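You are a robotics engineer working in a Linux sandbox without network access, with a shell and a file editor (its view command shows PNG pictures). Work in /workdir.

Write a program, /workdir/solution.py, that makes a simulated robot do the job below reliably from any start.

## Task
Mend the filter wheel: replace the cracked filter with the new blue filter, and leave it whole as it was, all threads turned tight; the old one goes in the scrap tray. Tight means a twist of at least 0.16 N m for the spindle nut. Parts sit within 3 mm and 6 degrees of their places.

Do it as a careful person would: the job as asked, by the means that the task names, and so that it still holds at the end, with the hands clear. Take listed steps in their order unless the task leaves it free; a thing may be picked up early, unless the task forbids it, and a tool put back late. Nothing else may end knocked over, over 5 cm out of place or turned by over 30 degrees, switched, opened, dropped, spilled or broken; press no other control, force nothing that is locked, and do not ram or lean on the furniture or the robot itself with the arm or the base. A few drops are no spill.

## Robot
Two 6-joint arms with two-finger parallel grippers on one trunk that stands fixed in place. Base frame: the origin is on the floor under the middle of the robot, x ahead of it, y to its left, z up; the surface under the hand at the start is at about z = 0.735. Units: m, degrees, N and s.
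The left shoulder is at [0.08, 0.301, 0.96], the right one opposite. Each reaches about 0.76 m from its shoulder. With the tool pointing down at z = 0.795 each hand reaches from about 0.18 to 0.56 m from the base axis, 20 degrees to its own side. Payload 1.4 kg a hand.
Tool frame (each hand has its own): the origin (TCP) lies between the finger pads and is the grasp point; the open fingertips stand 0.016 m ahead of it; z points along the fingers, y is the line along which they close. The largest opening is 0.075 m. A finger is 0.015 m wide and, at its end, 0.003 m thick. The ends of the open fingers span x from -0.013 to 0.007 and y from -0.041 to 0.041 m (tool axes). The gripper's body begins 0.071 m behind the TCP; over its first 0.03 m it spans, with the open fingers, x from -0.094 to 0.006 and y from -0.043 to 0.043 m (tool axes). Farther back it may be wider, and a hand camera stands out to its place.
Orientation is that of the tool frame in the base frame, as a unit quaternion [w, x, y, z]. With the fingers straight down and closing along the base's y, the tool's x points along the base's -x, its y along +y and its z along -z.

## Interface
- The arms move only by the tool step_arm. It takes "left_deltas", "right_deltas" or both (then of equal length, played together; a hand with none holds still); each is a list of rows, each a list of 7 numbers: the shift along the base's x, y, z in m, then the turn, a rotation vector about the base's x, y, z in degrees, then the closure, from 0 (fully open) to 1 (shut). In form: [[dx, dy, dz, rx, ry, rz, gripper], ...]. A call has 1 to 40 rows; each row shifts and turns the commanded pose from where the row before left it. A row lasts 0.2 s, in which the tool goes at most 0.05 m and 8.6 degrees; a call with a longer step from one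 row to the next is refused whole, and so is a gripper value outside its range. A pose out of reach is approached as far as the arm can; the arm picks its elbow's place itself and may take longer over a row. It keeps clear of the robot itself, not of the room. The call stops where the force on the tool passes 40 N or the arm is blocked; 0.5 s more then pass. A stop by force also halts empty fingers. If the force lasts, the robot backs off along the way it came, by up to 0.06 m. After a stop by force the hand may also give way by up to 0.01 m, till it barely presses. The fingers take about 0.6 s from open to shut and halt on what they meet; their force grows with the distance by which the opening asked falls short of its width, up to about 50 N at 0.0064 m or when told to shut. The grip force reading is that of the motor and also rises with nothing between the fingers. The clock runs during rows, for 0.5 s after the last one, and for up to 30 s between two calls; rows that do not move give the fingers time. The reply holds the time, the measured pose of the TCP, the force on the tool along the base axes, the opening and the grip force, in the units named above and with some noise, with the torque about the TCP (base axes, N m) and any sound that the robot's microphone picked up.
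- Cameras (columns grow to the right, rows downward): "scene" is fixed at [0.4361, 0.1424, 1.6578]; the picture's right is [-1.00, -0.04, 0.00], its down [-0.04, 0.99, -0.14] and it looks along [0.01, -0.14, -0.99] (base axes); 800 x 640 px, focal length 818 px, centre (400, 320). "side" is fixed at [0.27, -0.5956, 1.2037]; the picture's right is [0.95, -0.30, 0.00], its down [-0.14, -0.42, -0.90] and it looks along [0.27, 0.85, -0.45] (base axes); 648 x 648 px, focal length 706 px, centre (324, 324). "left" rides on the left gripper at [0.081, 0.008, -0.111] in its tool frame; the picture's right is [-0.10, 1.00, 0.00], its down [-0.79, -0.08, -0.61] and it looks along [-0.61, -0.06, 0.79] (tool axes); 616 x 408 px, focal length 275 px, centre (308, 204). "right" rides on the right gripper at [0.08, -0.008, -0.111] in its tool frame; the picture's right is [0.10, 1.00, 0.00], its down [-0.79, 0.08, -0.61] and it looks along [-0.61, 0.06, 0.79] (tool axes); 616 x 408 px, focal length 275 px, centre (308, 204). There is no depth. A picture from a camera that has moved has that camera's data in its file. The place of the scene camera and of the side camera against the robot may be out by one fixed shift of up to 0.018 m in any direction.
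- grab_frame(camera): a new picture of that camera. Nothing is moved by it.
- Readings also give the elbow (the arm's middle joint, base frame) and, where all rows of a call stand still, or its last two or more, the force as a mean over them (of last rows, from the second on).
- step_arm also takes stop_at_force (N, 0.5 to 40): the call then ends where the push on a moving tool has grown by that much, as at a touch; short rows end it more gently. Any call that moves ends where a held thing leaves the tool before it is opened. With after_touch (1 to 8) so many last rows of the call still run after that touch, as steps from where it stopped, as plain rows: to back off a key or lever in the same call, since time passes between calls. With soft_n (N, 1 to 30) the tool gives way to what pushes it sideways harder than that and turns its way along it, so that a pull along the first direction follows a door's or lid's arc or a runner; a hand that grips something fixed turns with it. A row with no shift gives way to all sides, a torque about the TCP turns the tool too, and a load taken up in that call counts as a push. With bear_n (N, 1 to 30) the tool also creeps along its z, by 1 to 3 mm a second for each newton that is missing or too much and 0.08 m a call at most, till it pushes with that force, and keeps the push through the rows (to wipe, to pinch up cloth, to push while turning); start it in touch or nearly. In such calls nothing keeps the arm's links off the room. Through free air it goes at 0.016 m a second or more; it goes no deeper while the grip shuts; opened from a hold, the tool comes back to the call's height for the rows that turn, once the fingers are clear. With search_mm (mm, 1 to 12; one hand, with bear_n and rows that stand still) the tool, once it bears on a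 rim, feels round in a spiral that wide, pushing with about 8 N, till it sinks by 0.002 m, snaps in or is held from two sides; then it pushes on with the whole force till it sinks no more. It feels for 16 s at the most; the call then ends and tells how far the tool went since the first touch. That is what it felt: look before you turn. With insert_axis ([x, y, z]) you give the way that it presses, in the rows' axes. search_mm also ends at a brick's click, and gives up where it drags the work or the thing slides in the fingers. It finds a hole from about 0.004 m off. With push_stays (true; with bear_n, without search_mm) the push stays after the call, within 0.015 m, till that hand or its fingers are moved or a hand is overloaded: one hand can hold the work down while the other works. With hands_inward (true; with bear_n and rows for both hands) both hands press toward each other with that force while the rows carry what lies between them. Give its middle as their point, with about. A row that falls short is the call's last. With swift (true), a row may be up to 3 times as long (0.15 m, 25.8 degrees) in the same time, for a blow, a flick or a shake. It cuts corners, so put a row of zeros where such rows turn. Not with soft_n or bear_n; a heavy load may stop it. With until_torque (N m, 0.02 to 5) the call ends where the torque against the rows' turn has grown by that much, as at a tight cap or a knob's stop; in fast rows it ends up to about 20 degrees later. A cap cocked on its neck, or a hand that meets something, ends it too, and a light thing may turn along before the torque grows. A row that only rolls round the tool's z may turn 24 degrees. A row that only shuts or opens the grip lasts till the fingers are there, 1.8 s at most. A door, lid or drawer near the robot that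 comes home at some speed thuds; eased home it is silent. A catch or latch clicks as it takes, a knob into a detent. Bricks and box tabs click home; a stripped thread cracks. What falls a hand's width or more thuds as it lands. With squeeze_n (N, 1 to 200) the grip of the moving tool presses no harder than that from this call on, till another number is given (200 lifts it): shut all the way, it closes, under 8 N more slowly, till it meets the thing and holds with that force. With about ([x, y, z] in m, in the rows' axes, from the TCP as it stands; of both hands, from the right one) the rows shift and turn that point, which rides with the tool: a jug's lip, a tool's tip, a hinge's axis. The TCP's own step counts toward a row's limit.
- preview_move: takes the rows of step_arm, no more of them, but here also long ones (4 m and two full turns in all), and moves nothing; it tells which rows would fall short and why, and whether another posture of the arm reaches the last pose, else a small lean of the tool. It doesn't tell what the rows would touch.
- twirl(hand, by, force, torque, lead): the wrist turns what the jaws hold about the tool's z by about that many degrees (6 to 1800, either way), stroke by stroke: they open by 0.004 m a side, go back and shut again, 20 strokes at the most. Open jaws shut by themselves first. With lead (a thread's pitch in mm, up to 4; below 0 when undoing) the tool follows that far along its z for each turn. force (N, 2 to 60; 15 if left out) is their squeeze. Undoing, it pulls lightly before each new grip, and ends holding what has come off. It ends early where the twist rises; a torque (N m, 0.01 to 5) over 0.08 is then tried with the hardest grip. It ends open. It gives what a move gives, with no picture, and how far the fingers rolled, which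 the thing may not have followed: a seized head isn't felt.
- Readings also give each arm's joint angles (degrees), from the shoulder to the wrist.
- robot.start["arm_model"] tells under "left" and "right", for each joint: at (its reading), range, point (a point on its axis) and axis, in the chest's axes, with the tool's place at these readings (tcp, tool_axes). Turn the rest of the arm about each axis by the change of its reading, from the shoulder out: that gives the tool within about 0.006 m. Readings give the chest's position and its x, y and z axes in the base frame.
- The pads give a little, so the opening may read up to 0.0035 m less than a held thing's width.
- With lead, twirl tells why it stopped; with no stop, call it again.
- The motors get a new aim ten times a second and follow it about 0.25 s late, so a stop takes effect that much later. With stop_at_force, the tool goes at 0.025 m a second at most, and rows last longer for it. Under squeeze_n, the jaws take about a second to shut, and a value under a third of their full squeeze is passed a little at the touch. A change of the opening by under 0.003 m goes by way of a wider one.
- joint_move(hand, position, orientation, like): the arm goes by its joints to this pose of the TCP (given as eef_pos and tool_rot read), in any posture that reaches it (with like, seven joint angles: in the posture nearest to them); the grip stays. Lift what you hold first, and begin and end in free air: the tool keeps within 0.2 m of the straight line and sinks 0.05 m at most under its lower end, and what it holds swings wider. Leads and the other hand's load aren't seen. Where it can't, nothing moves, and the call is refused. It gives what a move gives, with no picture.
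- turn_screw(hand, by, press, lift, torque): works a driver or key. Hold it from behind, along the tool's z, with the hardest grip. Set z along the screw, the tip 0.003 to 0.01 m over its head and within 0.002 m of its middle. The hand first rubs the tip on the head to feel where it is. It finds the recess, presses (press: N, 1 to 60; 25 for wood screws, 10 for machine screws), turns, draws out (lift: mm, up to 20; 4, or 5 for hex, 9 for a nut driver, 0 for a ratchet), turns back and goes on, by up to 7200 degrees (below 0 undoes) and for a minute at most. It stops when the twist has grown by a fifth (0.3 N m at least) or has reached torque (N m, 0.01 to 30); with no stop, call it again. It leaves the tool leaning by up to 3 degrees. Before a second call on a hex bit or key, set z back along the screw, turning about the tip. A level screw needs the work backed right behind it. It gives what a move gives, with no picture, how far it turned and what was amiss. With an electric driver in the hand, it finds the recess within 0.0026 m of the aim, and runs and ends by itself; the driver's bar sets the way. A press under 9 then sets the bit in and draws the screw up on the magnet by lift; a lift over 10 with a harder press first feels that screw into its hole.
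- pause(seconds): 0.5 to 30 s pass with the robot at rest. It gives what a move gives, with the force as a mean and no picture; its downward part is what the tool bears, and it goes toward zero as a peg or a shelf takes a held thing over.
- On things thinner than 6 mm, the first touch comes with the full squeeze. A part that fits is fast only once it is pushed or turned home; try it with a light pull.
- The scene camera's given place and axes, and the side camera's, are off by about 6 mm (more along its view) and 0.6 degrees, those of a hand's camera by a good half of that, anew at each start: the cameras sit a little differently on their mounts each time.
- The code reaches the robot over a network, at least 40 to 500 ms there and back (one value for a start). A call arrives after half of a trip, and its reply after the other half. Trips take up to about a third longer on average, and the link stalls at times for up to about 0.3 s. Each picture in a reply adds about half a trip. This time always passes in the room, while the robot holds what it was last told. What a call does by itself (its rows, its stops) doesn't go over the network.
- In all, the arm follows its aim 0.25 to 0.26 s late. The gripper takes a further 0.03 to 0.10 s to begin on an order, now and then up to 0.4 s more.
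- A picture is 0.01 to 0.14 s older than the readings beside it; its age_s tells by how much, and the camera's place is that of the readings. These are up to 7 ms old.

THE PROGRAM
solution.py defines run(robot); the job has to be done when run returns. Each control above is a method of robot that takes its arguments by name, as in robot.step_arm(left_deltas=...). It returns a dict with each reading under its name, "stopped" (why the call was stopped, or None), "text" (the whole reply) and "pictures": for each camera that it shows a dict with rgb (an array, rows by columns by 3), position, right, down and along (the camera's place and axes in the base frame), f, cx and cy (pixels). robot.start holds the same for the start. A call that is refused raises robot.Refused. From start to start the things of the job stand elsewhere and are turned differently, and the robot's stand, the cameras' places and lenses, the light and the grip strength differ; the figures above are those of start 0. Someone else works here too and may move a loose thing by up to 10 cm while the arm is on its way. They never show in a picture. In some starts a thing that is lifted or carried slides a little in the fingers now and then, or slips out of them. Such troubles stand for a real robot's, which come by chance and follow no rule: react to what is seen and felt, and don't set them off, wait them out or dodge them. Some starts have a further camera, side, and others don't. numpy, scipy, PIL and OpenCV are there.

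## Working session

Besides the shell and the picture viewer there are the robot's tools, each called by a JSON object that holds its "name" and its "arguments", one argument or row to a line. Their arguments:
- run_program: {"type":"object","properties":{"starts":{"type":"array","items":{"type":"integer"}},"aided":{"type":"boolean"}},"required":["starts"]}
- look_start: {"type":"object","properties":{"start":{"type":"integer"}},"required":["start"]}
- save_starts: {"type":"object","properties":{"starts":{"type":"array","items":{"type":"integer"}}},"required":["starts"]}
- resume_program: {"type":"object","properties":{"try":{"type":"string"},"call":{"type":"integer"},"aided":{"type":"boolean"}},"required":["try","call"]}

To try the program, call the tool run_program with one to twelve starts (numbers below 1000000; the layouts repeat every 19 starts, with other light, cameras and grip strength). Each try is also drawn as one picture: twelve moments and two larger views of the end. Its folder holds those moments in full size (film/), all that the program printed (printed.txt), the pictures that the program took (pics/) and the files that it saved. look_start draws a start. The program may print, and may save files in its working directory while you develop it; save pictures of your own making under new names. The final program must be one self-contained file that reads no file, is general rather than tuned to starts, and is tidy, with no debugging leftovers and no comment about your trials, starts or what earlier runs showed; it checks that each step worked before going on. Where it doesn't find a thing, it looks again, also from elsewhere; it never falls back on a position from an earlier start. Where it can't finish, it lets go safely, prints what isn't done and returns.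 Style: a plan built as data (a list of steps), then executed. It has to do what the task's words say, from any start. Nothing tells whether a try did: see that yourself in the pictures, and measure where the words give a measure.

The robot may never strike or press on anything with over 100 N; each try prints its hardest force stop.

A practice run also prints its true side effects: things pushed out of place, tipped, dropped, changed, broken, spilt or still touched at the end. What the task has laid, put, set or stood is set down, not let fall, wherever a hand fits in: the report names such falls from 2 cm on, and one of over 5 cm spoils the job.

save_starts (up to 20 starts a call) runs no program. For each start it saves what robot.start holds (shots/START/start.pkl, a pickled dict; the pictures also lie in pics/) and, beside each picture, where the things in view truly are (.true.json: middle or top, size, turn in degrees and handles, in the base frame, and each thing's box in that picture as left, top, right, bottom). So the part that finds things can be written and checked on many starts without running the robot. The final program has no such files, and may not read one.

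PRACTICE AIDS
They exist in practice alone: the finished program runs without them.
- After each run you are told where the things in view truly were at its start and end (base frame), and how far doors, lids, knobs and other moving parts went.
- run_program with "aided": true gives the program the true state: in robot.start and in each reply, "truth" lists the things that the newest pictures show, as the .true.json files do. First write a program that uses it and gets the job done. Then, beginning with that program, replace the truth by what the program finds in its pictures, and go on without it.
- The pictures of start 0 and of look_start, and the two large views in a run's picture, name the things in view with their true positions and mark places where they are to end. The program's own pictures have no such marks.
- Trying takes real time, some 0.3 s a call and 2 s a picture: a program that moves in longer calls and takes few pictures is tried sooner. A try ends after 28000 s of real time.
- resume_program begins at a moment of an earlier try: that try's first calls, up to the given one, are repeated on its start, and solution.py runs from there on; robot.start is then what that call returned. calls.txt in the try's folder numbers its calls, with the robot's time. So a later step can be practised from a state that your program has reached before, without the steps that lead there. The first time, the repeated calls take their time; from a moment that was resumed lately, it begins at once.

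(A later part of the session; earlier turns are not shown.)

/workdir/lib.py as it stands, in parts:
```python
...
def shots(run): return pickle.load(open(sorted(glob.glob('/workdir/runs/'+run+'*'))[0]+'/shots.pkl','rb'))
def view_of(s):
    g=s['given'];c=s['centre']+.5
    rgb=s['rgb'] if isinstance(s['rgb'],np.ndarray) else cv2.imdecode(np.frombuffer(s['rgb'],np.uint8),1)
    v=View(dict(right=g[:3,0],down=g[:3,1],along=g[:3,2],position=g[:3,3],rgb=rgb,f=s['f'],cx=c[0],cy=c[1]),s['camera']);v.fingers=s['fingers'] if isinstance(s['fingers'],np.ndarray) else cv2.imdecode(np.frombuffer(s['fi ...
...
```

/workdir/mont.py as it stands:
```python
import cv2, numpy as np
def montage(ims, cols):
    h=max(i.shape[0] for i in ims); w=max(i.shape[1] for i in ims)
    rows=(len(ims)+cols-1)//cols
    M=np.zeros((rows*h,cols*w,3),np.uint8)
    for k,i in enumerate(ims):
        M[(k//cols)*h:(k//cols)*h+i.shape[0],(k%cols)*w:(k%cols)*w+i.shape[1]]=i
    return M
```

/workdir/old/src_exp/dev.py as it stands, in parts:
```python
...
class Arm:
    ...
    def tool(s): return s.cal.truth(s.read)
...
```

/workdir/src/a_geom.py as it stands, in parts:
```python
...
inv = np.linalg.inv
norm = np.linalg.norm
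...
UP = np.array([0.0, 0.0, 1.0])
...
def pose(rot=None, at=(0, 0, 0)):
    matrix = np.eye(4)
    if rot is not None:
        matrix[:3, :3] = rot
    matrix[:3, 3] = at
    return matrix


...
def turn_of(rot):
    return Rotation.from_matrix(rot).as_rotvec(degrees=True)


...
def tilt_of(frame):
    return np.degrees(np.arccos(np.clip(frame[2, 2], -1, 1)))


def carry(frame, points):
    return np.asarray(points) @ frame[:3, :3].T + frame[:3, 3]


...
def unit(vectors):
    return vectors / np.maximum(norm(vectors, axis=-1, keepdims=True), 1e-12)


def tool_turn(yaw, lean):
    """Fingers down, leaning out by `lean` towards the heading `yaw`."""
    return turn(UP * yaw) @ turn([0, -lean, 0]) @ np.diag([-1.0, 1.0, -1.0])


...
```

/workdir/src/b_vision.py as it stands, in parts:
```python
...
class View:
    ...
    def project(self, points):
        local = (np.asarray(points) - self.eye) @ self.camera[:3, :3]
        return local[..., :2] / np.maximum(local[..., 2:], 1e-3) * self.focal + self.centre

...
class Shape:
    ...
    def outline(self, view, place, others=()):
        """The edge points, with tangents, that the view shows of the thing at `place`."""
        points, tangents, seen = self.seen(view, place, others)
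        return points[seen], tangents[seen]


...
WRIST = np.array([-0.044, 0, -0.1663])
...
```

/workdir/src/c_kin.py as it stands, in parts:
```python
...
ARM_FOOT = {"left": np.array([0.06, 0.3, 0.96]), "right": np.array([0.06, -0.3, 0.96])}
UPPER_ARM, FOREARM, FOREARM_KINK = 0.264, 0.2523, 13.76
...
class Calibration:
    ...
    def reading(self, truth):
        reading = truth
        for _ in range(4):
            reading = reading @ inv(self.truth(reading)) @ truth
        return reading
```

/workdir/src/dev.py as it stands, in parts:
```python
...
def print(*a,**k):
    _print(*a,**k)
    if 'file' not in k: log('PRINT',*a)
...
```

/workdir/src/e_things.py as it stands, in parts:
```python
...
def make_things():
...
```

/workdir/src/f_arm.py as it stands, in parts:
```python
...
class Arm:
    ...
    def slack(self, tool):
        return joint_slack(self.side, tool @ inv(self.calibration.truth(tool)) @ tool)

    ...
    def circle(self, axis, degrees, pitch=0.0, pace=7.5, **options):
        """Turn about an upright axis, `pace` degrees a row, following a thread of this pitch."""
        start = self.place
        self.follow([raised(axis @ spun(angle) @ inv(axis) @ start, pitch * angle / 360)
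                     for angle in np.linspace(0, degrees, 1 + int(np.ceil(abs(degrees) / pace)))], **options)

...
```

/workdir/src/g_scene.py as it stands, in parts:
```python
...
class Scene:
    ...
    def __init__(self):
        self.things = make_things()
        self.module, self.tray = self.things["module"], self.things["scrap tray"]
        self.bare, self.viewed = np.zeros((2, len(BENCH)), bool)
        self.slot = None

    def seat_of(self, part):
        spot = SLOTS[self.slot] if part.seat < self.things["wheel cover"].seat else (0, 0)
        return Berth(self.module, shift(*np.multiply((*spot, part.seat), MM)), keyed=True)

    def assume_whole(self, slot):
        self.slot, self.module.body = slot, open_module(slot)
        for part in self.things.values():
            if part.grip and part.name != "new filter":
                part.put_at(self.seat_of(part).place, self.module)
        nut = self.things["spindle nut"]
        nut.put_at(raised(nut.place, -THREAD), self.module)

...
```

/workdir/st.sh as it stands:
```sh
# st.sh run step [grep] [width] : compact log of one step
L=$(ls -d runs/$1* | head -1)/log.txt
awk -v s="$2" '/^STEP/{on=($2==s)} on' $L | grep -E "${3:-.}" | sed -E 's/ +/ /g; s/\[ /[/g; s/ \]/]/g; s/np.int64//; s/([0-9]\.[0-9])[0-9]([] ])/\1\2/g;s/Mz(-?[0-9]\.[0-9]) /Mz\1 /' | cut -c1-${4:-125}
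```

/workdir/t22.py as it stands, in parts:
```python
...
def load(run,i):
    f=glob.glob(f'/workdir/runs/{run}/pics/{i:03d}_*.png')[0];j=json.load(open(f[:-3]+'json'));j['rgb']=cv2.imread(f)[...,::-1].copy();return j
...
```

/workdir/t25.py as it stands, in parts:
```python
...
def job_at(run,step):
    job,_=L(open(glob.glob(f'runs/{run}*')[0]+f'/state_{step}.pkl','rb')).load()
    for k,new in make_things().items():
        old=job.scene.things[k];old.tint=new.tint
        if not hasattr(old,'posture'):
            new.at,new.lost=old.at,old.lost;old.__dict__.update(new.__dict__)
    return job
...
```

View /workdir/v/a.png

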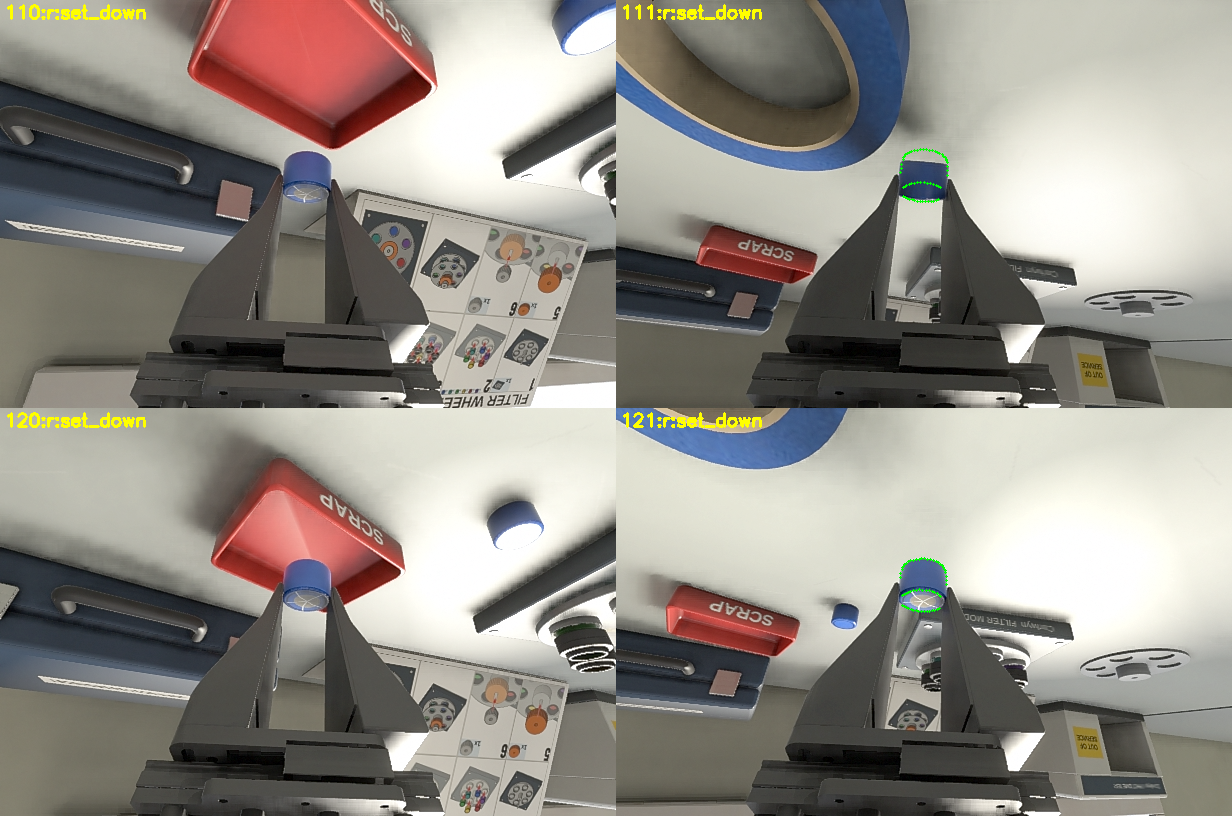

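```bash
cd /workdir && cat lib.py | head -40; cat > t40.py <<'EOF'
from lib import *
from mont import *
S=pickle.load(open('runs/049_start310/shots.pkl','rb'))
ims=[]
for k in [103,108,109,110,111,112,120,121,130]:
    s=S[k];v=view_of(s);im=v.rgb[:,:,::-1].copy()
    P=s['places']
    for name in ('scrap tray','new filter','module','wheel cover'):
        t=make_things()[name];pl=P[name][0]
        pts=carry(pl,t.shape.outline(v,pl,())[0])
        for u in v.project(pts): 
            if abs(u).max()<2000: cv2.circle(im,tuple(np.round(u).astype(int).tolist()),1,(0,255,0),-1)
    T=s['tool']
    print(k,np.round(T[:3,3]*1e3),round(180-tilt_of(T),1),np.round(v.eye*1e3),np.round(v.given[:3,3]*1e3),np.round(turn_of(v.camera[:3,:3]@v.given[:3,:3].T),1))
    cv2.putText(im,str(k),(4,18),0,.6,(0,255,255),2);ims.append(im)
cv2.imwrite('v/a.png',montage(ims,3))
EOF
python3 t40.py; cat src/f_arm.py src/c_kin.py
```

```text
import pickle,glob,sys,os
for _f in sorted(glob.glob('/workdir/src/[a-z]_*.py')): exec(open(_f).read())
from mont import montage
np.set_printoptions(precision=2,suppress=True,linewidth=200)
def shots(run): return pickle.load(open(sorted(glob.glob('/workdir/runs/'+run+'*'))[0]+'/shots.pkl','rb'))
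def view_of(s):
    g=s['given'];c=s['centre']+.5
    rgb=s['rgb'] if isinstance(s['rgb'],np.ndarray) else cv2.imdecode(np.frombuffer(s['rgb'],np.uint8),1)
    v=View(dict(right=g[:3,0],down=g[:3,1],along=g[:3,2],position=g[:3,3],rgb=rgb,f=s['f'],cx=c[0],cy=c[1]),s['camera']);v.fingers=s['fingers'] if isinstance(s['fingers'],np.ndarray) else cv2.imdecode(np.frombuffer(s['fingers'],np.uint8),0);v.tool=s.get('tool');return v
def draw(v,sets,box=None,z=3,label=''):
    x0,y0,x1,y1=box or (0,0,*v.rgb.shape[1::-1]);x0,y0=max(0,int(x0)),max(0,int(y0))
    i=v.rgb[y0:int(y1),x0:int(x1),::-1];i=(255*(i/255.)**0.7).astype(np.uint8);i=cv2.resize(i,None,fx=z,fy=z,interpolation=cv2.INTER_CUBIC)
    for P,col in zip(sets,[(0,255,0),(0,255,255),(255,0,255),(0,0,255)]*9):
        for u in P: cv2.circle(i,tuple(np.round((u-[x0,y0]+.5)*z-.5).astype(int).tolist()),1,col,-1)
    cv2.putText(i,label,(4,18),0,.6,(0,255,255),2);return i
def adjust(build,P,prior,obs,rounds=(3,3,2,2,2,2),verbose=True):
    """P: dict mm; prior: dict sigma mm (default 1); obs: list of dict(v,place,spread,others,kind)"""
    names=list(P);P0=dict(P);P=dict(P)
    for o in obs:o['guess']=o['place'].copy()
    for reach in rounds:
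        H=np.diag([prior.get(n,1.)**-2. for n in names]);g=H@np.array([P[n]-P0[n] for n in names])
        for o in obs:
            v=o['v'];mk=lambda Q:build({k:x*MM for k,x in Q.items()},o.get('kind'))
            sh=mk(P);f=track(v,sh,o['guess'],o['spread'],o.get('others',()),reaches=(reach,reach,2),start=o['place']);o['place']=pl=f.place;o['fit']=f;o['shape']=sh
            pts,tg,seen=sh.seen(v,pl,o.get('others',()));pts,tg=pts[seen],tg[seen];eye=carry(inv(pl),v.eye)
            U=v.project(carry(pl,pts));N=v.normals(carry(pl,pts),tg@pl[:3,:3].T);off,st=v.edges(U,N,reach)
            w=np.clip((st-3)/12,0,1)/(1+(off/(.2*reach))**2)/.4**2
            A=[]
            for n in names:
                q=mk({**P,n:P[n]+1e-4}).contour(eye)[0]
                A.append(((v.project(carry(pl,q[seen]))-U)*N).sum(1)/1e-4 if len(q)==len(seen) else 0*off)
            A=np.array(A).T
            B=np.array([((v.project(carry(nudged(pl,p),pts))-U)*N).sum(1)/p.sum() for p in np.diag([1e-3]*3+[1e-6]*3)]).T
            BB=inv(B.T@(w[:,None]*B)+np.diag(np.array(o['spread'],float)**-2));AB=A.T@(w[:,None]*B)
            H+=A.T@(w[:,None]*A)-AB@BB@AB.T;g+=A.T@(w*-off)
        d=-np.linalg.solve(H,g)
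        if verbose>1: print(d)
        for n,x in zip(names,d):P[n]+=x
    if verbose:
        print(' '.join(f"{n}={P[n]:.2f}({s:.2f})" for n,s in zip(names,np.sqrt(np.diag(inv(H))))));print('shares',np.array([o['fit'].share for o in obs]))
103 [380. -21. 820.] 28.9 [267. -68. 872.] [286. -65. 876.] [ 1.  -2.7 -0.6]
108 [375. -19. 763.] 29.3 [261. -67. 814.] [281. -64. 819.] [ 1.  -2.7 -0.5]
109 [ 601. -141.  808.] 27.3 [ 489. -189.  864.] [ 509. -179.  869.] [-0.3 -3.1 -0.6]
110 [ 601. -141.  808.] 27.3 [ 489. -189.  864.] [ 513. -179.  872.] [-0.8 -1.4 -0.6]
111 [373. -23. 800.] 27.2 [261. -70. 857.] [282. -67. 861.] [ 0.9 -2.8 -0.6]
112 [382. -19. 795.] 28.9 [268. -66. 848.] [288. -62. 852.] [ 1.  -2.7 -0.6]
120 [ 571. -156.  813.] 24.1 [ 462. -202.  875.] [ 483. -192.  881.] [-0.6 -2.6 -0.5]
121 [378. -22. 807.] 24.5 [269. -69. 869.] [289. -66. 875.] [ 0.9 -2.8 -0.5]
130 [ 600. -146.  810.] 31.9 [ 485. -195.  856.] [ 505. -185.  861.] [-0.4 -2.6 -0.7]


# ---------------------------------------------------------------- cameras and arms

class Mishap(Exception):
    """A step went wrong in a way that another attempt may mend."""


class FixedCamera:
    def __init__(self, robot, name):
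        self.robot, self.name, self.camera = robot, name, None

    @property
    def aligned(self):
        return self.camera is not None

    def faces(self, view, place):
        return True

    def look(self):
        return View(self.robot.grab_frame(camera=self.name)["pictures"][self.name], self.camera)

    def align(self, view, fit, place):
        self.camera = view.camera = place @ inv(fit.place) @ view.camera


class Arm:
    """One arm with its hand and camera. All poses are true ones, not readings."""

    def __init__(self, robot, side):
        self.robot, self.side = robot, side
        self.calibration = Calibration(side)
        self.mount = None
        self.closure = 0.0
        self.load = None
        self.home = pose(tool_turn(0, 0), (0.27, 0.42 if side == "left" else -0.42, 0.98))
        self.note(robot.start)

    def note(self, reply):
        w, x, y, z = reply[self.side + "_tool_rot"]
        self.reading = pose(Rotation.from_quat([x, y, z, w]).as_matrix(), reply[self.side + "_eef_pos"])
        self.opening = reply[self.side + "_grip_width"]
        self.twist = reply[self.side + "_wrist_torque"][2]
        self.stopped = reply.get("stopped")

    @property
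    def place(self):
        return self.calibration.truth(self.reading)

    @property
    def aligned(self):
        return len(self.calibration.sightings) >= 3

    def slack(self, tool):
        return joint_slack(self.side, tool @ inv(self.calibration.truth(tool)) @ tool)

    def within_reach(self, tool):
        """This pose, leaning further out if the arm needs that to get there with ease."""
        across = np.cross(unit((tool[:3, 3] - ARM_FOOT[self.side]) * (1, 1, 0)), UP)
        options = (pose(turn(across * more) @ tool[:3, :3], tool[:3, 3]) for more in range(0, 45, 3))
        return max(options, key=lambda option: min(self.slack(option), 10))

    def send(self, rows, **options):
        rows = [[float(value) for value in (*row, self.closure)] for row in rows]
        self.note(self.robot.step_arm(**{self.side + "_deltas": rows}, **options))
        if self.load and self.opening < (self.load.grip.width - 7) * MM:
            part, self.load = self.load, None
            part.put_at(part.place)
            part.lost = part.fallen = True
            raise Mishap(f"the {part.name} slipped out of the fingers")

    def follow(self, poses, **options):
        """Change the command by as much as these poses differ from one to the next."""
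        readings = [self.calibration.reading(place) for place in poses]
        self.send([(*(b[:3, 3] - a[:3, 3]), *turn_of(b[:3, :3] @ a[:3, :3].T))
                   for a, b in zip(readings, readings[1:])], **options)

    def move(self, goal, pace=0.025, **options):
        """Go straight to a pose, `pace` metres a row."""
        start = self.place
        rows = max(norm(goal[:3, 3] - start[:3, 3]) / pace, angle_between(goal, start) / 7)
        self.follow([start] + between(start, goal, min(int(rows) + 1, 40)), **options)
        if self.stopped:
            raise Mishap(f"the {self.side} arm was stopped: {self.stopped}")

    def circle(self, axis, degrees, pitch=0.0, pace=7.5, **options):
        """Turn about an upright axis, `pace` degrees a row, following a thread of this pitch."""
        start = self.place
        self.follow([raised(axis @ spun(angle) @ inv(axis) @ start, pitch * angle / 360)
                     for angle in np.linspace(0, degrees, 1 + int(np.ceil(abs(degrees) / pace)))], **options)

    def feel(self, distance, stride=2 * MM, limit=2.2 * MM):
        """Go straight up (or down, if negative) in short strides, as long as the hand keeps up.
        Takes back what it fell behind by, and tells whether it got all the way."""
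        count = int(np.ceil(abs(distance) / stride))
        stride, aim, lag = distance / count, self.place, 0.0
        for _ in range(count):
            before = self.place[2, 3]
            self.follow([aim, raised(aim, stride)])
            aim = raised(aim, stride)
            lag = max(0.0, 0.9 * lag + abs(stride) - np.sign(stride) * (self.place[2, 3] - before))
            if lag > limit or self.stopped:
                self.follow([aim, raised(aim, -np.sign(stride) * lag)])
                return False
        return True

    def jiggle(self, axis, press=2.5 * MM, sway=2.4 * MM):
        """Press down lightly while swaying and twisting about an axis; tells whether the hand sank."""
        start = self.place
        path = [pose(at=turn(UP * angle / 8) @ (sway * np.sin(np.radians(angle)), 0, -press))
                @ axis @ spun(2.5 * np.sin(np.radians(angle / 2))) @ inv(axis) @ start
                for angle in np.linspace(0, 1440, 39)]
        self.follow([start] + path)
        sunk = start[2, 3] - self.place[2, 3]
        self.follow([start, raised(start, max(0, press - sunk))])
        return sunk > 0.55 * press

    def jaws(self, opening, **options):
        self.closure = float(np.clip(1 - opening / FULL_OPENING, 0, 1))
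        self.send([np.zeros(6)], **options)

    def picture(self):
        return self.robot.grab_frame(camera=self.side)["pictures"][self.side]

    def find_camera(self):
        """Learn how the camera sits on the hand, from the fingers in its picture."""
        shots = []
        for opening in (0.03, 0.075):
            self.jaws(opening)
            shots.append((self.picture(), self.opening))
        self.mount = find_mount(self.side, shots)
        return self.mount is not None

    def faces(self, view, place):
        """Whether a place is seen well: from close by, or from high up and not at the picture's margin."""
        central = abs(view.project(place[:3, 3] + 0.03 * UP) - view.centre) < (125, 170)
        return apart(self.place, place) < 0.07 or central.all() and self.place[2, 3] > TABLE + 0.14

    def look(self):
        view = View(self.picture(), self.place @ self.mount)
        mask_fingers(view, self.place, self.opening)
        return view

    def align(self, view, fit, place):
        """Learn from a landmark that stands at `place` but was seen as `fit`."""
        spread = np.kron(np.eye(2), place[:3, :3])
        spread[3:, :3] = np.radians(np.cross(place[:3, :3].T, self.place[:3, 3] - place[:3, 3]).T)
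        self.calibration.learn(self.reading, place @ inv(fit.place) @ self.place, 2 * spread @ fit.doubt @ spread.T)
        view.camera = self.place @ self.mount
# ---------------------------------------------------------------- reach

ARM_FOOT = {"left": np.array([0.06, 0.3, 0.96]), "right": np.array([0.06, -0.3, 0.96])}
UPPER_ARM, FOREARM, FOREARM_KINK = 0.264, 0.2523, 13.76


def joint_slack(side, tool):
    """Degrees left to the nearest joint limit at this tool pose; negative out of reach.
    A nearly straight elbow counts as a limit, since the readings go astray there."""
    wrist = carry(tool, WRIST) - ARM_FOOT[side]
    out = unit(wrist * (1, 1, 0))
    across = np.cross(UP, out)
    fingers = tool[:3, 2]
    link = unit(fingers - (fingers @ across) * across)
    reach = wrist - 0.074 * link - 0.02 * out
    span = max(norm(reach), 0.02)
    if span >= UPPER_ARM + FOREARM:
        return -1000 * (span - UPPER_ARM - FOREARM) - 10
    elbow = np.arccos((span ** 2 - UPPER_ARM ** 2 - FOREARM ** 2) / (2 * UPPER_ARM * FOREARM))
    shoulder = (np.arctan2(reach @ out, reach[2])
                - np.arctan2(FOREARM * np.sin(elbow), UPPER_ARM + FOREARM * np.cos(elbow)))
    pitch = np.degrees(np.arctan2(link @ out, link[2]) - shoulder - elbow) - FOREARM_KINK
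    roll = np.degrees(np.arccos(np.clip(tool[:3, 0] @ np.cross(across, link), -1, 1)))
    return min(88 - abs(wrap(pitch)), 118 - roll, (np.degrees(elbow) - 18) / 2, 161 - np.degrees(elbow))


def joint_lines(side, tool):
    """A point on each joint's axis, and that axis, from the shoulder to the wrist."""
    foot, fingers = ARM_FOOT[side], tool[:3, 2]
    wrist = carry(tool, WRIST)
    out = unit((wrist - foot) * (1, 1, 0))
    across = np.cross(UP, out)
    link = unit(fingers - (fingers @ across) * across)
    shoulder, knuckle = foot + 0.02 * out, wrist - 0.074 * link
    span = np.clip(norm(knuckle - shoulder), 0.02, UPPER_ARM + FOREARM - 1e-6)
    line = unit(knuckle - shoulder)
    along = (span ** 2 + UPPER_ARM ** 2 - FOREARM ** 2) / (2 * span)
    elbow = shoulder + along * line + np.sqrt(UPPER_ARM ** 2 - along ** 2) * np.cross(line, across)
    return [(foot, UP), (shoulder, across), (elbow, across), (knuckle, across),
            (wrist, np.cross(across, link)), (wrist, fingers)]


class Calibration:
    """Where the tool truly is, given its reading: joint offsets and sag, fitted to
    sightings of the module, plus what the newest sighting left unexplained."""

    NOISE = np.array([0.15] * 3 + [0.7 * MM] * 3)

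    def __init__(self, side):
        self.side = side
        self.sightings = []
        self.weights = np.zeros(self.effects(pose(tool_turn(0, 0), ARM_FOOT[side] + (0.3, 0, 0))).shape[1])
        self.rest = np.zeros(6)

    def effects(self, reading):
        at, mass = reading[:3, 3], carry(reading, (-0.04, 0, -0.12))
        lines = joint_lines(self.side, reading)
        screws = [np.r_[axis, np.radians(np.cross(axis, at - point))] for point, axis in lines]
        sags = [4 * screw * (np.cross(UP, mass - point) @ axis)
                for screw, (point, axis) in zip(screws[1:5], lines[1:5])]
        shifts = [np.r_[0, 0, 0, axis] for axis in np.diag([20, 20, 8]) * MM]
        mount = [np.r_[0, 0, 0, 0.4 * MM * axis] for axis in reading[:3, :3].T]
        return np.array([2.5 * screw for screw in screws] + sags + shifts + mount).T

    def learn(self, reading, truth, doubt):
        """Take in a sighting; `doubt` is its covariance, as turns and shifts of the tool."""
        error = np.r_[turn_of(truth[:3, :3] @ reading[:3, :3].T), truth[:3, 3] - reading[:3, 3]]
        effects, noise = self.effects(reading), np.diag(self.NOISE ** 2)
        scale = inv(np.linalg.cholesky(noise + doubt))
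        self.sightings.append((reading[:3, 3], reading[:3, 2], scale @ effects, scale @ error))
        alike = [sum(norm(at - a) < 0.02 and norm(way - w) < 0.1 for a, w, _, _ in self.sightings)
                 for at, way, _, _ in self.sightings]
        rows = np.vstack([s[2] / np.sqrt(n) for s, n in zip(self.sightings, alike)])
        values = np.concatenate([s[3] / np.sqrt(n) for s, n in zip(self.sightings, alike)])
        self.weights = np.linalg.solve(rows.T @ rows + np.eye(rows.shape[1]), rows.T @ values)
        self.rest = noise @ np.linalg.solve(noise + doubt, error - effects @ self.weights)

    def borrow(self, offset):
        """Go by the level offset that the other arm has found, as long as there is no sighting."""
        if not self.sightings:
            self.rest[3:5] = offset[:2]

    def truth(self, reading):
        error = self.effects(reading) @ self.weights + self.rest
        return pose(turn(error[:3]) @ reading[:3, :3], reading[:3, 3] + error[3:])

    def reading(self, truth):
        reading = truth
        for _ in range(4):
            reading = reading @ inv(self.truth(reading)) @ truth
        return reading
```

View /workdir/v/a.png

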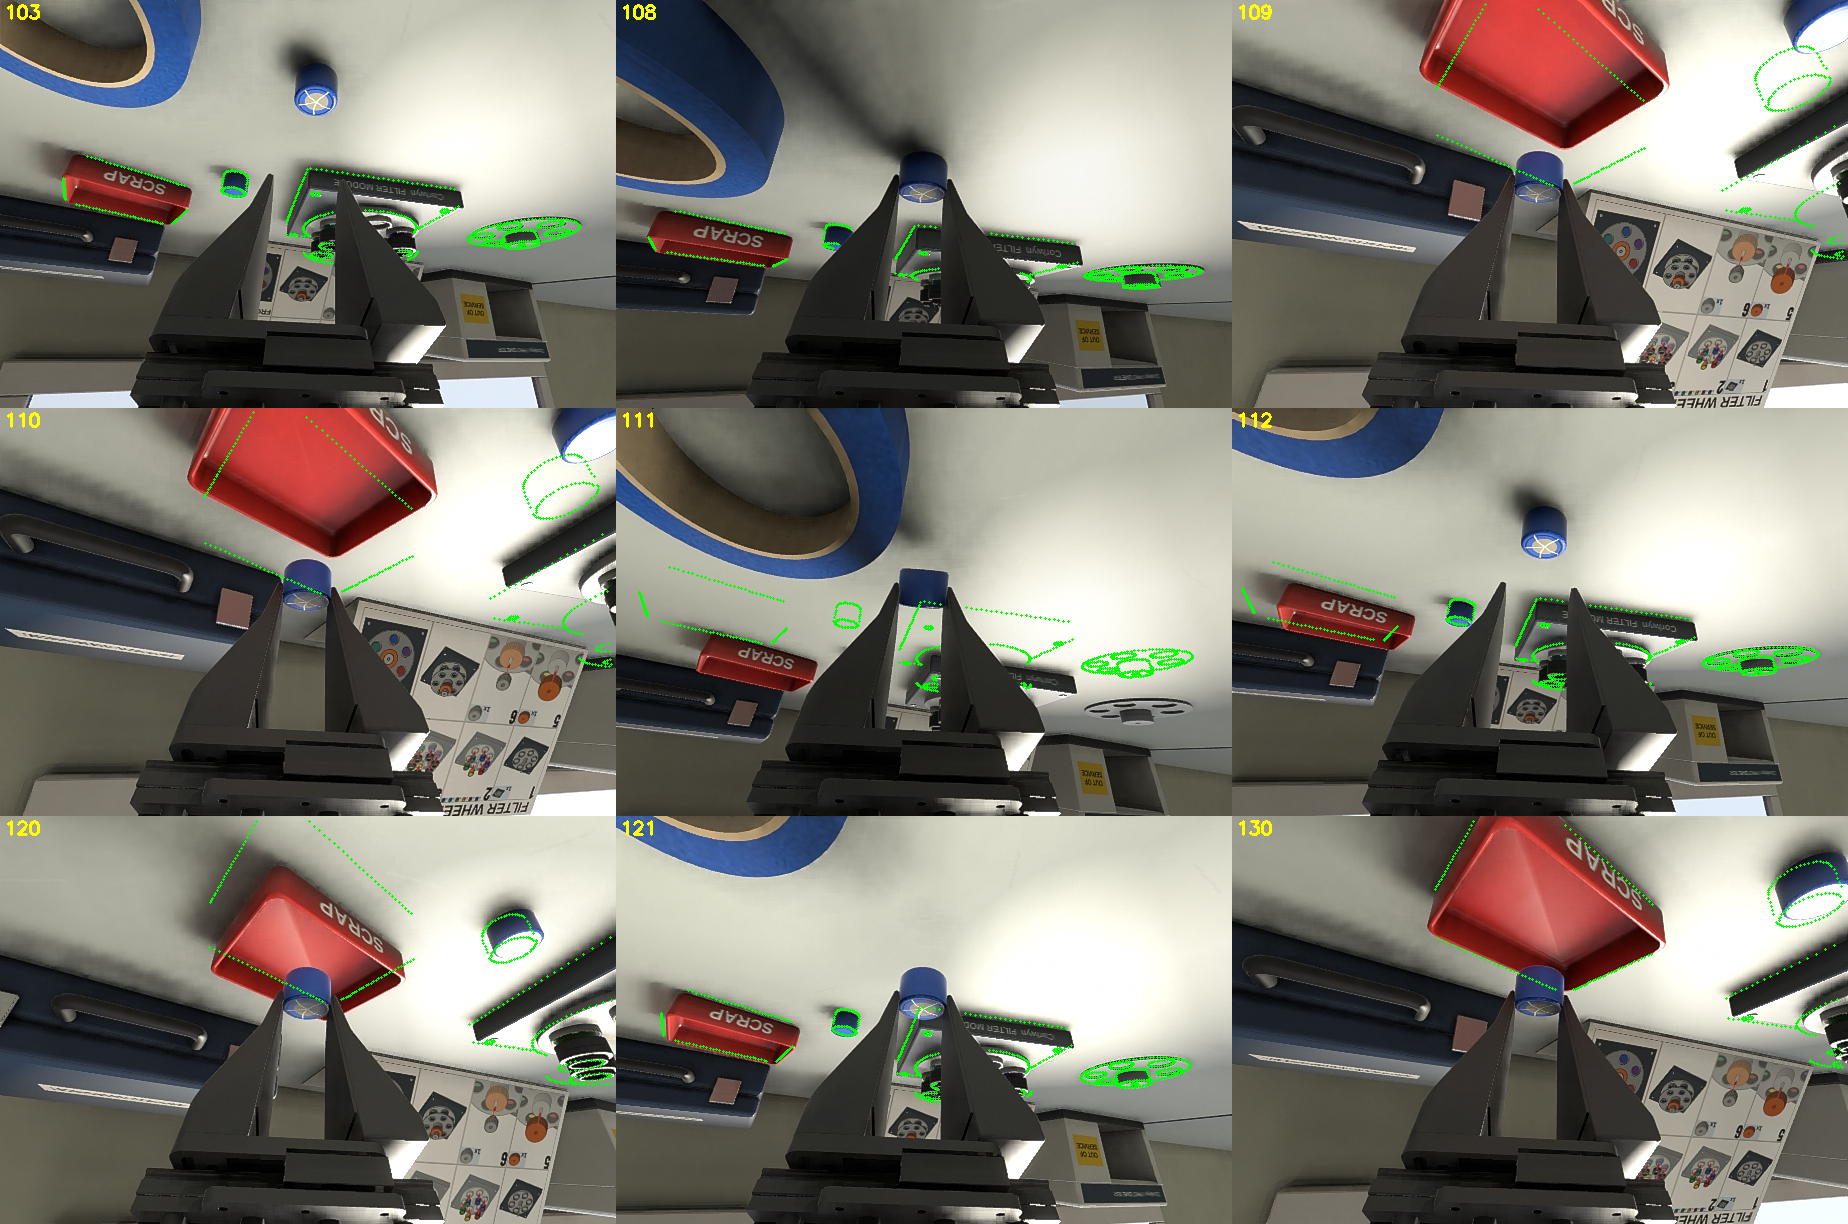

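```bash
cd /workdir && cat t25.py; cat > t41.py <<'EOF'
from t25 import *
job=job_at('049_start310',7);arm=job.arms['right']
S=shots('049_start310')
def elbow(side,tool):
    wrist=carry(tool,WRIST)-ARM_FOOT[side];out=unit(wrist*(1,1,0));across=np.cross(UP,out);f=tool[:3,2];link=unit(f-(f@across)*across)
    span=norm(wrist-0.074*link-0.02*out)
    return round(span*1e3,1),round(float(np.degrees(np.arccos(np.clip((span**2-UPPER_ARM**2-FOREARM**2)/(2*UPPER_ARM*FOREARM),-1,1)))),1)
for k in (109,111,120,130):
    T=S[k]['tool'];R=arm.calibration.reading(T)
    print(k,'true',elbow('right',T),'read',elbow('right',R),'slack',arm.slack(T),'+2deg',elbow('right',arm.calibration.reading(pose(tool_turn(20,29),T[:3,3]))))
print(arm.calibration.weights)
EOF
python3 t41.py; sed -n '474,481p' runs/049_start310/calls.txt | cut -c1-250; ls runs/049_start310 | head -40
```

```text
from lib import *
class Count: pass
class L(pickle.Unpickler):
    def persistent_load(s,p): return None if p[0]!='cls' else globals()[p[1]]
def job_at(run,step):
    job,_=L(open(glob.glob(f'runs/{run}*')[0]+f'/state_{step}.pkl','rb')).load()
    for k,new in make_things().items():
        old=job.scene.things[k];old.tint=new.tint
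        if not hasattr(old,'posture'):
            new.at,new.lost=old.at,old.lost;old.__dict__.update(new.__dict__)
    return job
def chart(job,label=''):
    sc=job.scene;B=sc.bare.reshape(GRID.shape[1:]);V=sc.viewed.reshape(B.shape);im=np.dstack([60+100*V+95*B]*3).astype(np.uint8)
    im=cv2.resize(im[::-1,::-1],None,fx=4,fy=4,interpolation=cv2.INTER_NEAREST)
    for t in sc.things.values():
        if t.at and not t.lost: x,y=t.place[:2,3];cv2.circle(im,(int((.675-y)*400),int((.915-x)*400)),int(t.radius*.4),(0,0,255),1)
    cv2.putText(im,label,(4,18),0,.6,(0,255,255),2);return im
if __name__=='__main__':
    cv2.imwrite('v/a.png',montage([chart(job_at(*a.split(':')),a) for a in sys.argv[1:]],3))
109 true (np.float64(479.9), 43.3) read (np.float64(510.9), 16.5) slack 0.4006374539721609 +2deg (np.float64(503.5), 25.6)
111 true (np.float64(341.4), 97.3) read (np.float64(366.0), 89.7) slack 35.98120795775866 +2deg (np.float64(358.6), 92.0)
120 true (np.float64(462.2), 52.9) read (np.float64(492.1), 35.3) slack 9.070418334279342 +2deg (np.float64(471.0), 48.4)
130 true (np.float64(459.1), 54.5) read (np.float64(489.2), 37.3) slack 10.055080736310227 +2deg (np.float64(501.8), 27.3)
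[-0.04  0.39 -0.57 -1.09  0.59  0.07  0.1   0.24  0.42  1.98 -1.58 -0.58  0.95  0.35  0.12 -0.27]
474 614.2 s step_arm
475 617.2 s step_arm
476 617.4 s grab_frame
477 617.6 s grab_frame
478 620.4 s step_arm
479 623.6 s step_arm
480 623.8 s grab_frame
481 625.0 s step_arm
calls.txt
film
film.png
log.txt
pics
printed.txt
shots.pkl
solution.py
state_0.pkl
state_1.pkl
state_10.pkl
state_11.pkl
state_12.pkl
state_13.pkl
state_14.pkl
state_2.pkl
state_3.pkl
state_4.pkl
state_5.pkl
state_6.pkl
state_7.pkl
state_8.pkl
state_9.pkl
```

```bash
cd /workdir && sh st.sh 049_start258 11 "." 190 | grep -v "feel\|near share\|belief" | head -90
```

```text
STEP 11 fit spindle nut call 724 real 1040s
 choose spindle nut [0.3 0.3]->[0.5 0.0]: (np.float64(3.565384836869969), ('left', (-10), 22)) 0.4s
 725 t820 l jaws n1 cmd[0. 0. 0.] got[-0.1 0.0 2.8] at[-1.7 -0.4 132.6] y-9 l22 F[5.2 -3.4 0.] Mz0.0 w40.9
 726 t824 l travel n14 cmd[-169.9 280.9 0.9] got[-169.5 283.1 -0.6] at[-171.3 282.7 132.] y-10 l22 F[1.8 -0.9 -1.1] Mz0.0 w39.9
 727 t825 l travel n4 cmd[-0.6 0.3 -58.5] got[-1.2 0.6 -57.0] at[-172.5 283.3 74.9] y-10 l22 F[0.6 -0.5 1.9] Mz0.0 w39.9
 728 look#177 left aim
 spindle nut share0.8 n84 tries1 d[2.7 3.0 0.2] turn[0.2 0.3 -0.]
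 729 t826 l close_in n4 cmd[3.4 2.7 -26.1] got[4.2 2.6 -24.8] at[-168.3 286.0 50.1] y-10 l22 F[-0.3 -0.3 1.6] Mz0.0 w39.9
 730 look#178 left aim
 spindle nut share0.9 n88 tries1 d[-0.3 -0. 0.4] turn[0.2 0.3 0.]
 731 t828 l close_in n2 cmd[-1.0 0.1 -12.6] got[-0.8 0.3 -13.1] at[-169.1 286.3 36.9] y-10 l22 F[-0.4 -0.1 2.] Mz0.0 w39.9
 732 look#179 left aim
 733 t829 l close_in n3 cmd[-0.1 -0.1 -10.3] got[0.5 -0.1 -9.9] at[-168.5 286.1 27.0] y-10 l22 F[0.2 -0.1 1.] Mz-0.0 w39.9
 734 look#180 left aim
 735 t830 l close_in n2 cmd[-0.8 -0.3 -7.7] got[-0.6 -0.6 -8.2] at[-169.1 285.4 18.8] y-10 l22 F[-0.9 -0.5 1.] Mz-0.0 w39.9
 736 look#181 left aim
 737 t832 l jaws n1 cmd[0. 0. 0.] got[-0.1 1.0 -0.5] at[-169.2 286.4 18.3] y-10 l22 F[0.2 -0.4 0.3] Mz-0.0 w24.7
 738 look#182 left take_hold
 fit take_hold share0.9 n59 d[0.1 1.0 0.0] turn[0.0 0.3 0.]
 739 t834 l pick n5 cmd[0.1 0.0 20.1] got[-1.2 -0.8 20.0] at[-170.5 285.6 38.3] y-10 l22 F[-0.8 0.1 0.8] Mz0.0 w0.0 STOP stopped in row 5 (left hand): the held thing left the tool; the comma
PRINT fit spindle nut: the spindle nut slipped out of the fingers
 740 t835 l jaws n1 cmd[0. 0. 0.] got[0. 0. 0.] at[-170.5 285.6 38.3] y-10 l22 F[-0.4 -0.3 0.1] Mz0.0 w33.9
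 741 t839 l recover n14 cmd[0.3 0.0 70.5] got[0.0 -0.4 68.3] at[-170.4 285.1 106.6] y-10 l22 F[-0.5 0.2 -2.3] Mz-0.0 w33.9
 742 t841 l travel n7 cmd[-90.3 56.0 140.4] got[-91.5 56.0 138.7] at[-261.9 341.1 245.3] y-0 l0 F[-0.8 -1.6 -2.7] Mz0.0 w33.9
 743 look#183 scene pictures
 fit locate_seated share0.1 n14 d[1.5 -1.0 1.3] turn[0.6 1.5 -0.]
 fit locate_seated share0.2 n20 d[0.0 0.2 4.2] turn[-0.4 0.1 0.0]
 fit locate_seated share0.1 n15 d[1.4 -1.1 -1.9] turn[0.7 1.5 0.]
 fit locate_seated share0.2 n28 d[0.9 -0.3 4.6] turn[0.1 0.7 0.]
 744 look#184 side pictures
 module share0.7 n362 tries3 d[-8.2 -16.5 7.9] turn[-0.2 0.4 0.2]
 fit locate_seated share0.1 n11 d[1.7 -0.1 9.5] turn[0.1 1.4 -0.0]
 fit locate_seated share0.0 n5 d[1.4 -0.4 11.3] turn[0.4 1.2 -0.0]
 fit locate_seated share0.1 n11 d[1.5 0.1 6.7] turn[-0.0 1.3 -0.0]
 fit locate_seated share0.1 n11 d[1.2 0.1 5.] turn[-0.0 1.2 -0.0]
 745 t843 l jaws n1 cmd[0. 0. 0.] got[-0. 0.4 -0.0] at[-261.9 341.5 245.2] y-0 l0 F[0.5 0. -0.1] Mz0.0 w75.1
 746 t847 l travel n20 cmd[268.2 -389.8 -107.1] got[269.2 -392.8 -104.1] at[7.3 -51.3 141.0] y1 l28 F[-6.5 5.5 -0.1] Mz-0.0 w75.1
 747 look#185 left examine
 748 t848 l jaws n1 cmd[0. 0. 0.] got[0.0 0. 0.2] at[7.0 -51.4 141.4] y1 l28 F[-4. 2.1 0.2] Mz-0.0 w75.1
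 749 t851 l travel n9 cmd[11.7 21.7 -1.1] got[11.5 21.7 -0.9] at[18.5 -29.6 140.4] y-58 l28 F[7.1 -3.2 0.9] Mz0.0 w75.1
 750 look#186 left examine
 near NONE
 module NOT FOUND [0.77, 0.77, 0.77, 0.77, 0.77, 0.77, 0.56, 0.7]
 identify spindle nut at[563.0 26.2 775.] span0.05: False False heading0 merit0.0 10.3s
 751 t864 l jaws n1 cmd[0. 0. 0.] got[-0.4 0.6 -1.4] at[18.0 -29.0 139.0] y-58 l28 F[-1. 1.1 0.2] Mz0.0 w75.1
 752 t867 l travel n10 cmd[22.3 58.8 -7.4] got[23.2 58.2 -5.7] at[41.2 29.2 133.2] y10 l24 F[-7.6 3.2 -1.1] Mz-0.0 w75.1
 753 look#187 left examine
 754 t868 l jaws n1 cmd[0. 0. 0.] got[0.0 0.1 0.2] at[40.7 26.9 134.4] y10 l24 F[-4.1 1.7 -0.9] Mz-0.0 w75.1
 755 t870 l travel n9 cmd[-5.0 24.5 5.8] got[-5.9 24.8 4.6] at[34.8 51.8 139.1] y-50 l28 F[-2.9 1.2 -1.3] Mz0.0 w75.1
 756 look#188 left examine
 identify spindle nut at[582.5 109.9 775.] span0.05: False False heading0 merit0.0 12.3s
 757 t883 l jaws n1 cmd[0. 0. 0.] got[0.2 0.4 -0.] at[35.7 52.6 139.1] y-49 l28 F[-1.5 0.8 0.1] Mz0.0 w75.1
 758 t886 l travel n9 cmd[-66.9 -1.2 -15.3] got[-66.6 -0.6 -16.7] at[-30.9 52.0 122.4] y8 l20 F[5.6 -2.7 -0.7] Mz-0.0 w75.1
 759 look#189 left examine
 760 t887 l jaws n1 cmd[0. 0. 0.] got[-0.2 0. -0.3] at[-30.1 53.3 121.7] y8 l20 F[4.1 -2. -0.2] Mz-0.0 w75.1
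 761 t889 l travel n9 cmd[9.0 -15.1 -13.1] got[9.7 -15.8 -12.5] at[-20.4 37.5 109.2] y-51 l12 F[-8. 2.3 -1.] Mz0.0 w75.1
 762 look#190 left examine
 identify spindle nut at[498.8 129.4 775.] span0.05: False False heading0 merit0.4 18.5s
 763 t908 l jaws n1 cmd[0. 0. 0.] got[-0.2 -0.3 -0.2] at[-20.6 37.4 108.6] y-51 l12 F[-1.8 0.1 0.3] Mz0.0 w75.1
 764 t911 l travel n8 cmd[-29.3 -69.5 14.3] got[-30.9 -68.2 14.0] at[-51.6 -30.7 122.6] y-2 l20 F[-4.7 3.8 -1.2] Mz-0.0 w75.1
 765 look#191 left examine
 766 t912 l jaws n1 cmd[0. 0. 0.] got[-0. -0.1 0.2] at[-51.6 -31.1 123.0] y-2 l20 F[-0.9 1.6 -0.5] Mz-0.0 w75.1
 767 t914 l travel n9 cmd[-4.6 8.2 8.5] got[-4.8 8.4 8.1] at[-56.4 -22.6 131.2] y-61 l24 F[4.4 -3.3 -1.2] Mz0.0 w75.1
 768 look#192 left examine
 identify spindle nut at[479.3 45.7 775.] span0.05: 1 [24.2 -35.4 1.9] heading-103 merit0.7 14.5s
 choose spindle nut [0.5 0.0]->[0.3 0.3]: (inf, None) 1.5s
 choose spindle nut [0.5 0.0]->[0.3 -0.0]: (np.float64(7.965926655468422), ('right', (-10), 22)) 1.7s
 choose spindle nut [0.3 -0.0]->[0.3 0.3]: (inf, None) 1.3s
 choose spindle nut [0.5 0.0]->[0.3 -0.0]: (np.float64(7.912979752478643), ('right', (-10), 22)) 1.6s
 choose spindle nut [0.3 -0.0]->[0.3 0.3]: (inf, None) 1.4s
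 choose spindle nut [0.5 0.0]->[0.3 0.0]: (np.float64(7.889112046340368), ('right', (-10), 22)) 1.5s
 choose spindle nut [0.3 0.0]->[0.3 0.3]: (inf, None) 1.1s
 choose spindle nut [0.5 0.0]->[0.3 -0.0]: (np.float64(8.004834917070951), ('right', (-10), 22)) 1.4s
 choose spindle nut [0.3 -0.0]->[0.3 0.3]: (inf, None) 1.2s
 choose spindle nut [0.5 0.0]->[0.3 0.0]: (np.float64(11.5310747639903), ('right', (-10), 22)) 2.0s
 choose spindle nut [0.3 0.0]->[0.3 0.3]: (inf, None) 1.7s
PRINT fit spindle nut: the spindle nut is out of reach
 769 t945 l jaws n1 cmd[0. 0. 0.] got[0.1 0.3 -0.3] at[-57.0 -23.3 130.9] y-61 l24 F[0.3 0.5 -0.3] Mz0.0 w75.1
 770 t947 l recover n6 cmd[-0. 0. 29.1] got[0.0 -0.8 29.0] at[-56.9 -24.1 159.9] y-61 l24 F[-0.3 -0.7 -2.6] Mz0.0 w75.1
 771 t947 l jaws n1 cmd[0. 0. 0.] got[0.0 -0.1 -0.2] at[-56.9 -24.2 159.7] y-61 l24 F[0.3 0.3 -0.7] Mz-0.0 w75.1
 772 t950 l travel n9 cmd[29.7 -42.6 -34.7] got[29.9 -43.6 -32.2] at[-27.0 -67.8 127.4] y-3 l20 F[-5.9 4.7 -1.2] Mz0.0 w75.1
 773 look#193 left examine
 774 t951 l jaws n1 cmd[0. 0. 0.] got[0. -0.1 0.1] at[-27.0 -67.9 127.5] y-3 l20 F[-4.6 3.3 0.] Mz-0.0 w75.1
 775 t953 l travel n9 cmd[0.4 -0.5 -2.1] got[0.8 -1.0 -2.8] at[-26.1 -68.9 124.7] y-63 l20 F[-4.3 3.3 -0.7] Mz0.0 w75.1
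 776 look#194 left examine
 identify spindle nut at[503.5 10.2 776.9] span0.01: 1 [17.5 -9.0 -20.5] heading-104 merit0.6 2.6s
 choose spindle nut [0.5 0.]->[0.3 0.3]: (inf, None) 1.9s
 choose spindle nut [0.5 0.]->[0.3 -0.0]: (np.float64(14.677396721957793), ('right', (-10), 29)) 1.8s
 choose spindle nut [0.3 -0.0]->[0.3 0.3]: (inf, None) 1.3s
 choose spindle nut [0.5 0.]->[0.3 -0.0]: (np.float64(14.625308685916501), ('right', (-10), 29)) 1.9s
```

```bash
cd /workdir && grep -n "LENS\|MOUNT\|def find_mount" src/*.py | head; cat > t42.py <<'EOF'
from lib import *
def elbow(side,tool):
    wrist=carry(tool,WRIST)-ARM_FOOT[side];out=unit(wrist*(1,1,0));across=np.cross(UP,out);f=tool[:3,2];link=unit(f-(f@across)*across)
    span=norm(wrist-0.074*link-0.02*out)
    return float(np.degrees(np.arccos(np.clip((span**2-UPPER_ARM**2-FOREARM**2)/(2*UPPER_ARM*FOREARM),-1,1))))
NOM={'l':pose(Rotation.from_matrix(np.array([[-0.10,1,0],[-0.79,-0.08,-0.61],[-0.61,-0.06,0.79]]).T).as_matrix(),(0.081,0.008,-0.111)),
     'r':pose(Rotation.from_matrix(np.array([[0.10,1,0],[-0.79,0.08,-0.61],[-0.61,0.06,0.79]]).T).as_matrix(),(0.08,-0.008,-0.111))}
if __name__=='__main__':
  for run in sorted(sum((glob.glob(f'runs/{a}_*') for a in sys.argv[1:]),[])):
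    S=pickle.load(open(run+'/shots.pkl','rb'));out=[]
    for i,s in enumerate(S):
        c=s['tag'][0]
        if c in 'lr':
            e=elbow('left' if c=='l' else 'right',s['given']@inv(NOM[c]))
            if e<34: out.append(f"{i}{c}:{s['tag'][2:7]}:{e:.0f}")
    print(run[5:],len(out),' '.join(out[:14]))
EOF
python3 t42.py 047 049; grep -c "out of reach, appr" runs/04[79]_*/log.txt | grep -v ":0"
```

```text
src/b_vision.py:259:MOUNT = {"left": pose(turn([-28.488, -31.356, 91.734]), (0.0805, 0.0080, -0.1107)),
src/b_vision.py:264:LENS = np.array([0.081, 0, -0.111])
src/b_vision.py:301:                     + [LENS + cube * (0.011, 0.019, 0.011), np.linspace(LENS, LENS * UP, 8),
src/b_vision.py:317:def find_mount(side, shots):
src/b_vision.py:319:    nominal = MOUNT[side]
src/g_scene.py:236:    return carry(tool, [WRIST, LENS])[:, 0].min() - 0.185
src/h_job.py:98:                tool = pose(tool_turn(yaw, lean), lens) @ shift(*-LENS)
047_start258 2 99r:set_d:26 100r:set_d:26
047_start277 4 103r:set_d:26 104r:set_d:26 105r:trans:33 106r:trans:33
047_start300 6 70l:aim:29 71l:aim:30 72l:aim:31 73l:aim:32 74l:aim:32 75l:take_:32
047_start301 1 83l:trans:31
047_start302 0 
047_start303 0 
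047_start304 0 
047_start305 0 
047_start306 8 82l:aim:28 83l:aim:26 84l:aim:28 85l:aim:28 86l:aim:29 87l:aim:28 88l:aim:29 89l:take_:29
047_start307 0 
047_start308 0 
047_start309 3 2l:study:34 3l:study:33 189l:aim:33
049_start258 5 107r:set_d:31 108r:set_d:31 109r:trans:33 110r:trans:33 115r:aim:34
049_start310 7 109r:set_d:18 110r:set_d:19 133l:aim:29 134l:aim:33 135l:aim:32 136l:aim:33 137l:take_:33
049_start311 1 81l:trans:30
049_start312 0 
049_start313 4 95r:set_d:29 96r:set_d:29 97r:trans:27 98r:trans:27
049_start314 0 
049_start315 5 8l:aim:34 105r:set_d:29 106r:set_d:29 107r:trans:32 108r:trans:32
049_start316 0 
049_start317 0 
049_start318 0 
049_start332 4 8l:aim:34 84r:set_d:32 85r:set_d:32 86r:set_d:32
049_start334 2 110r:set_d:31 111r:set_d:30
runs/049_start310/log.txt:1
```

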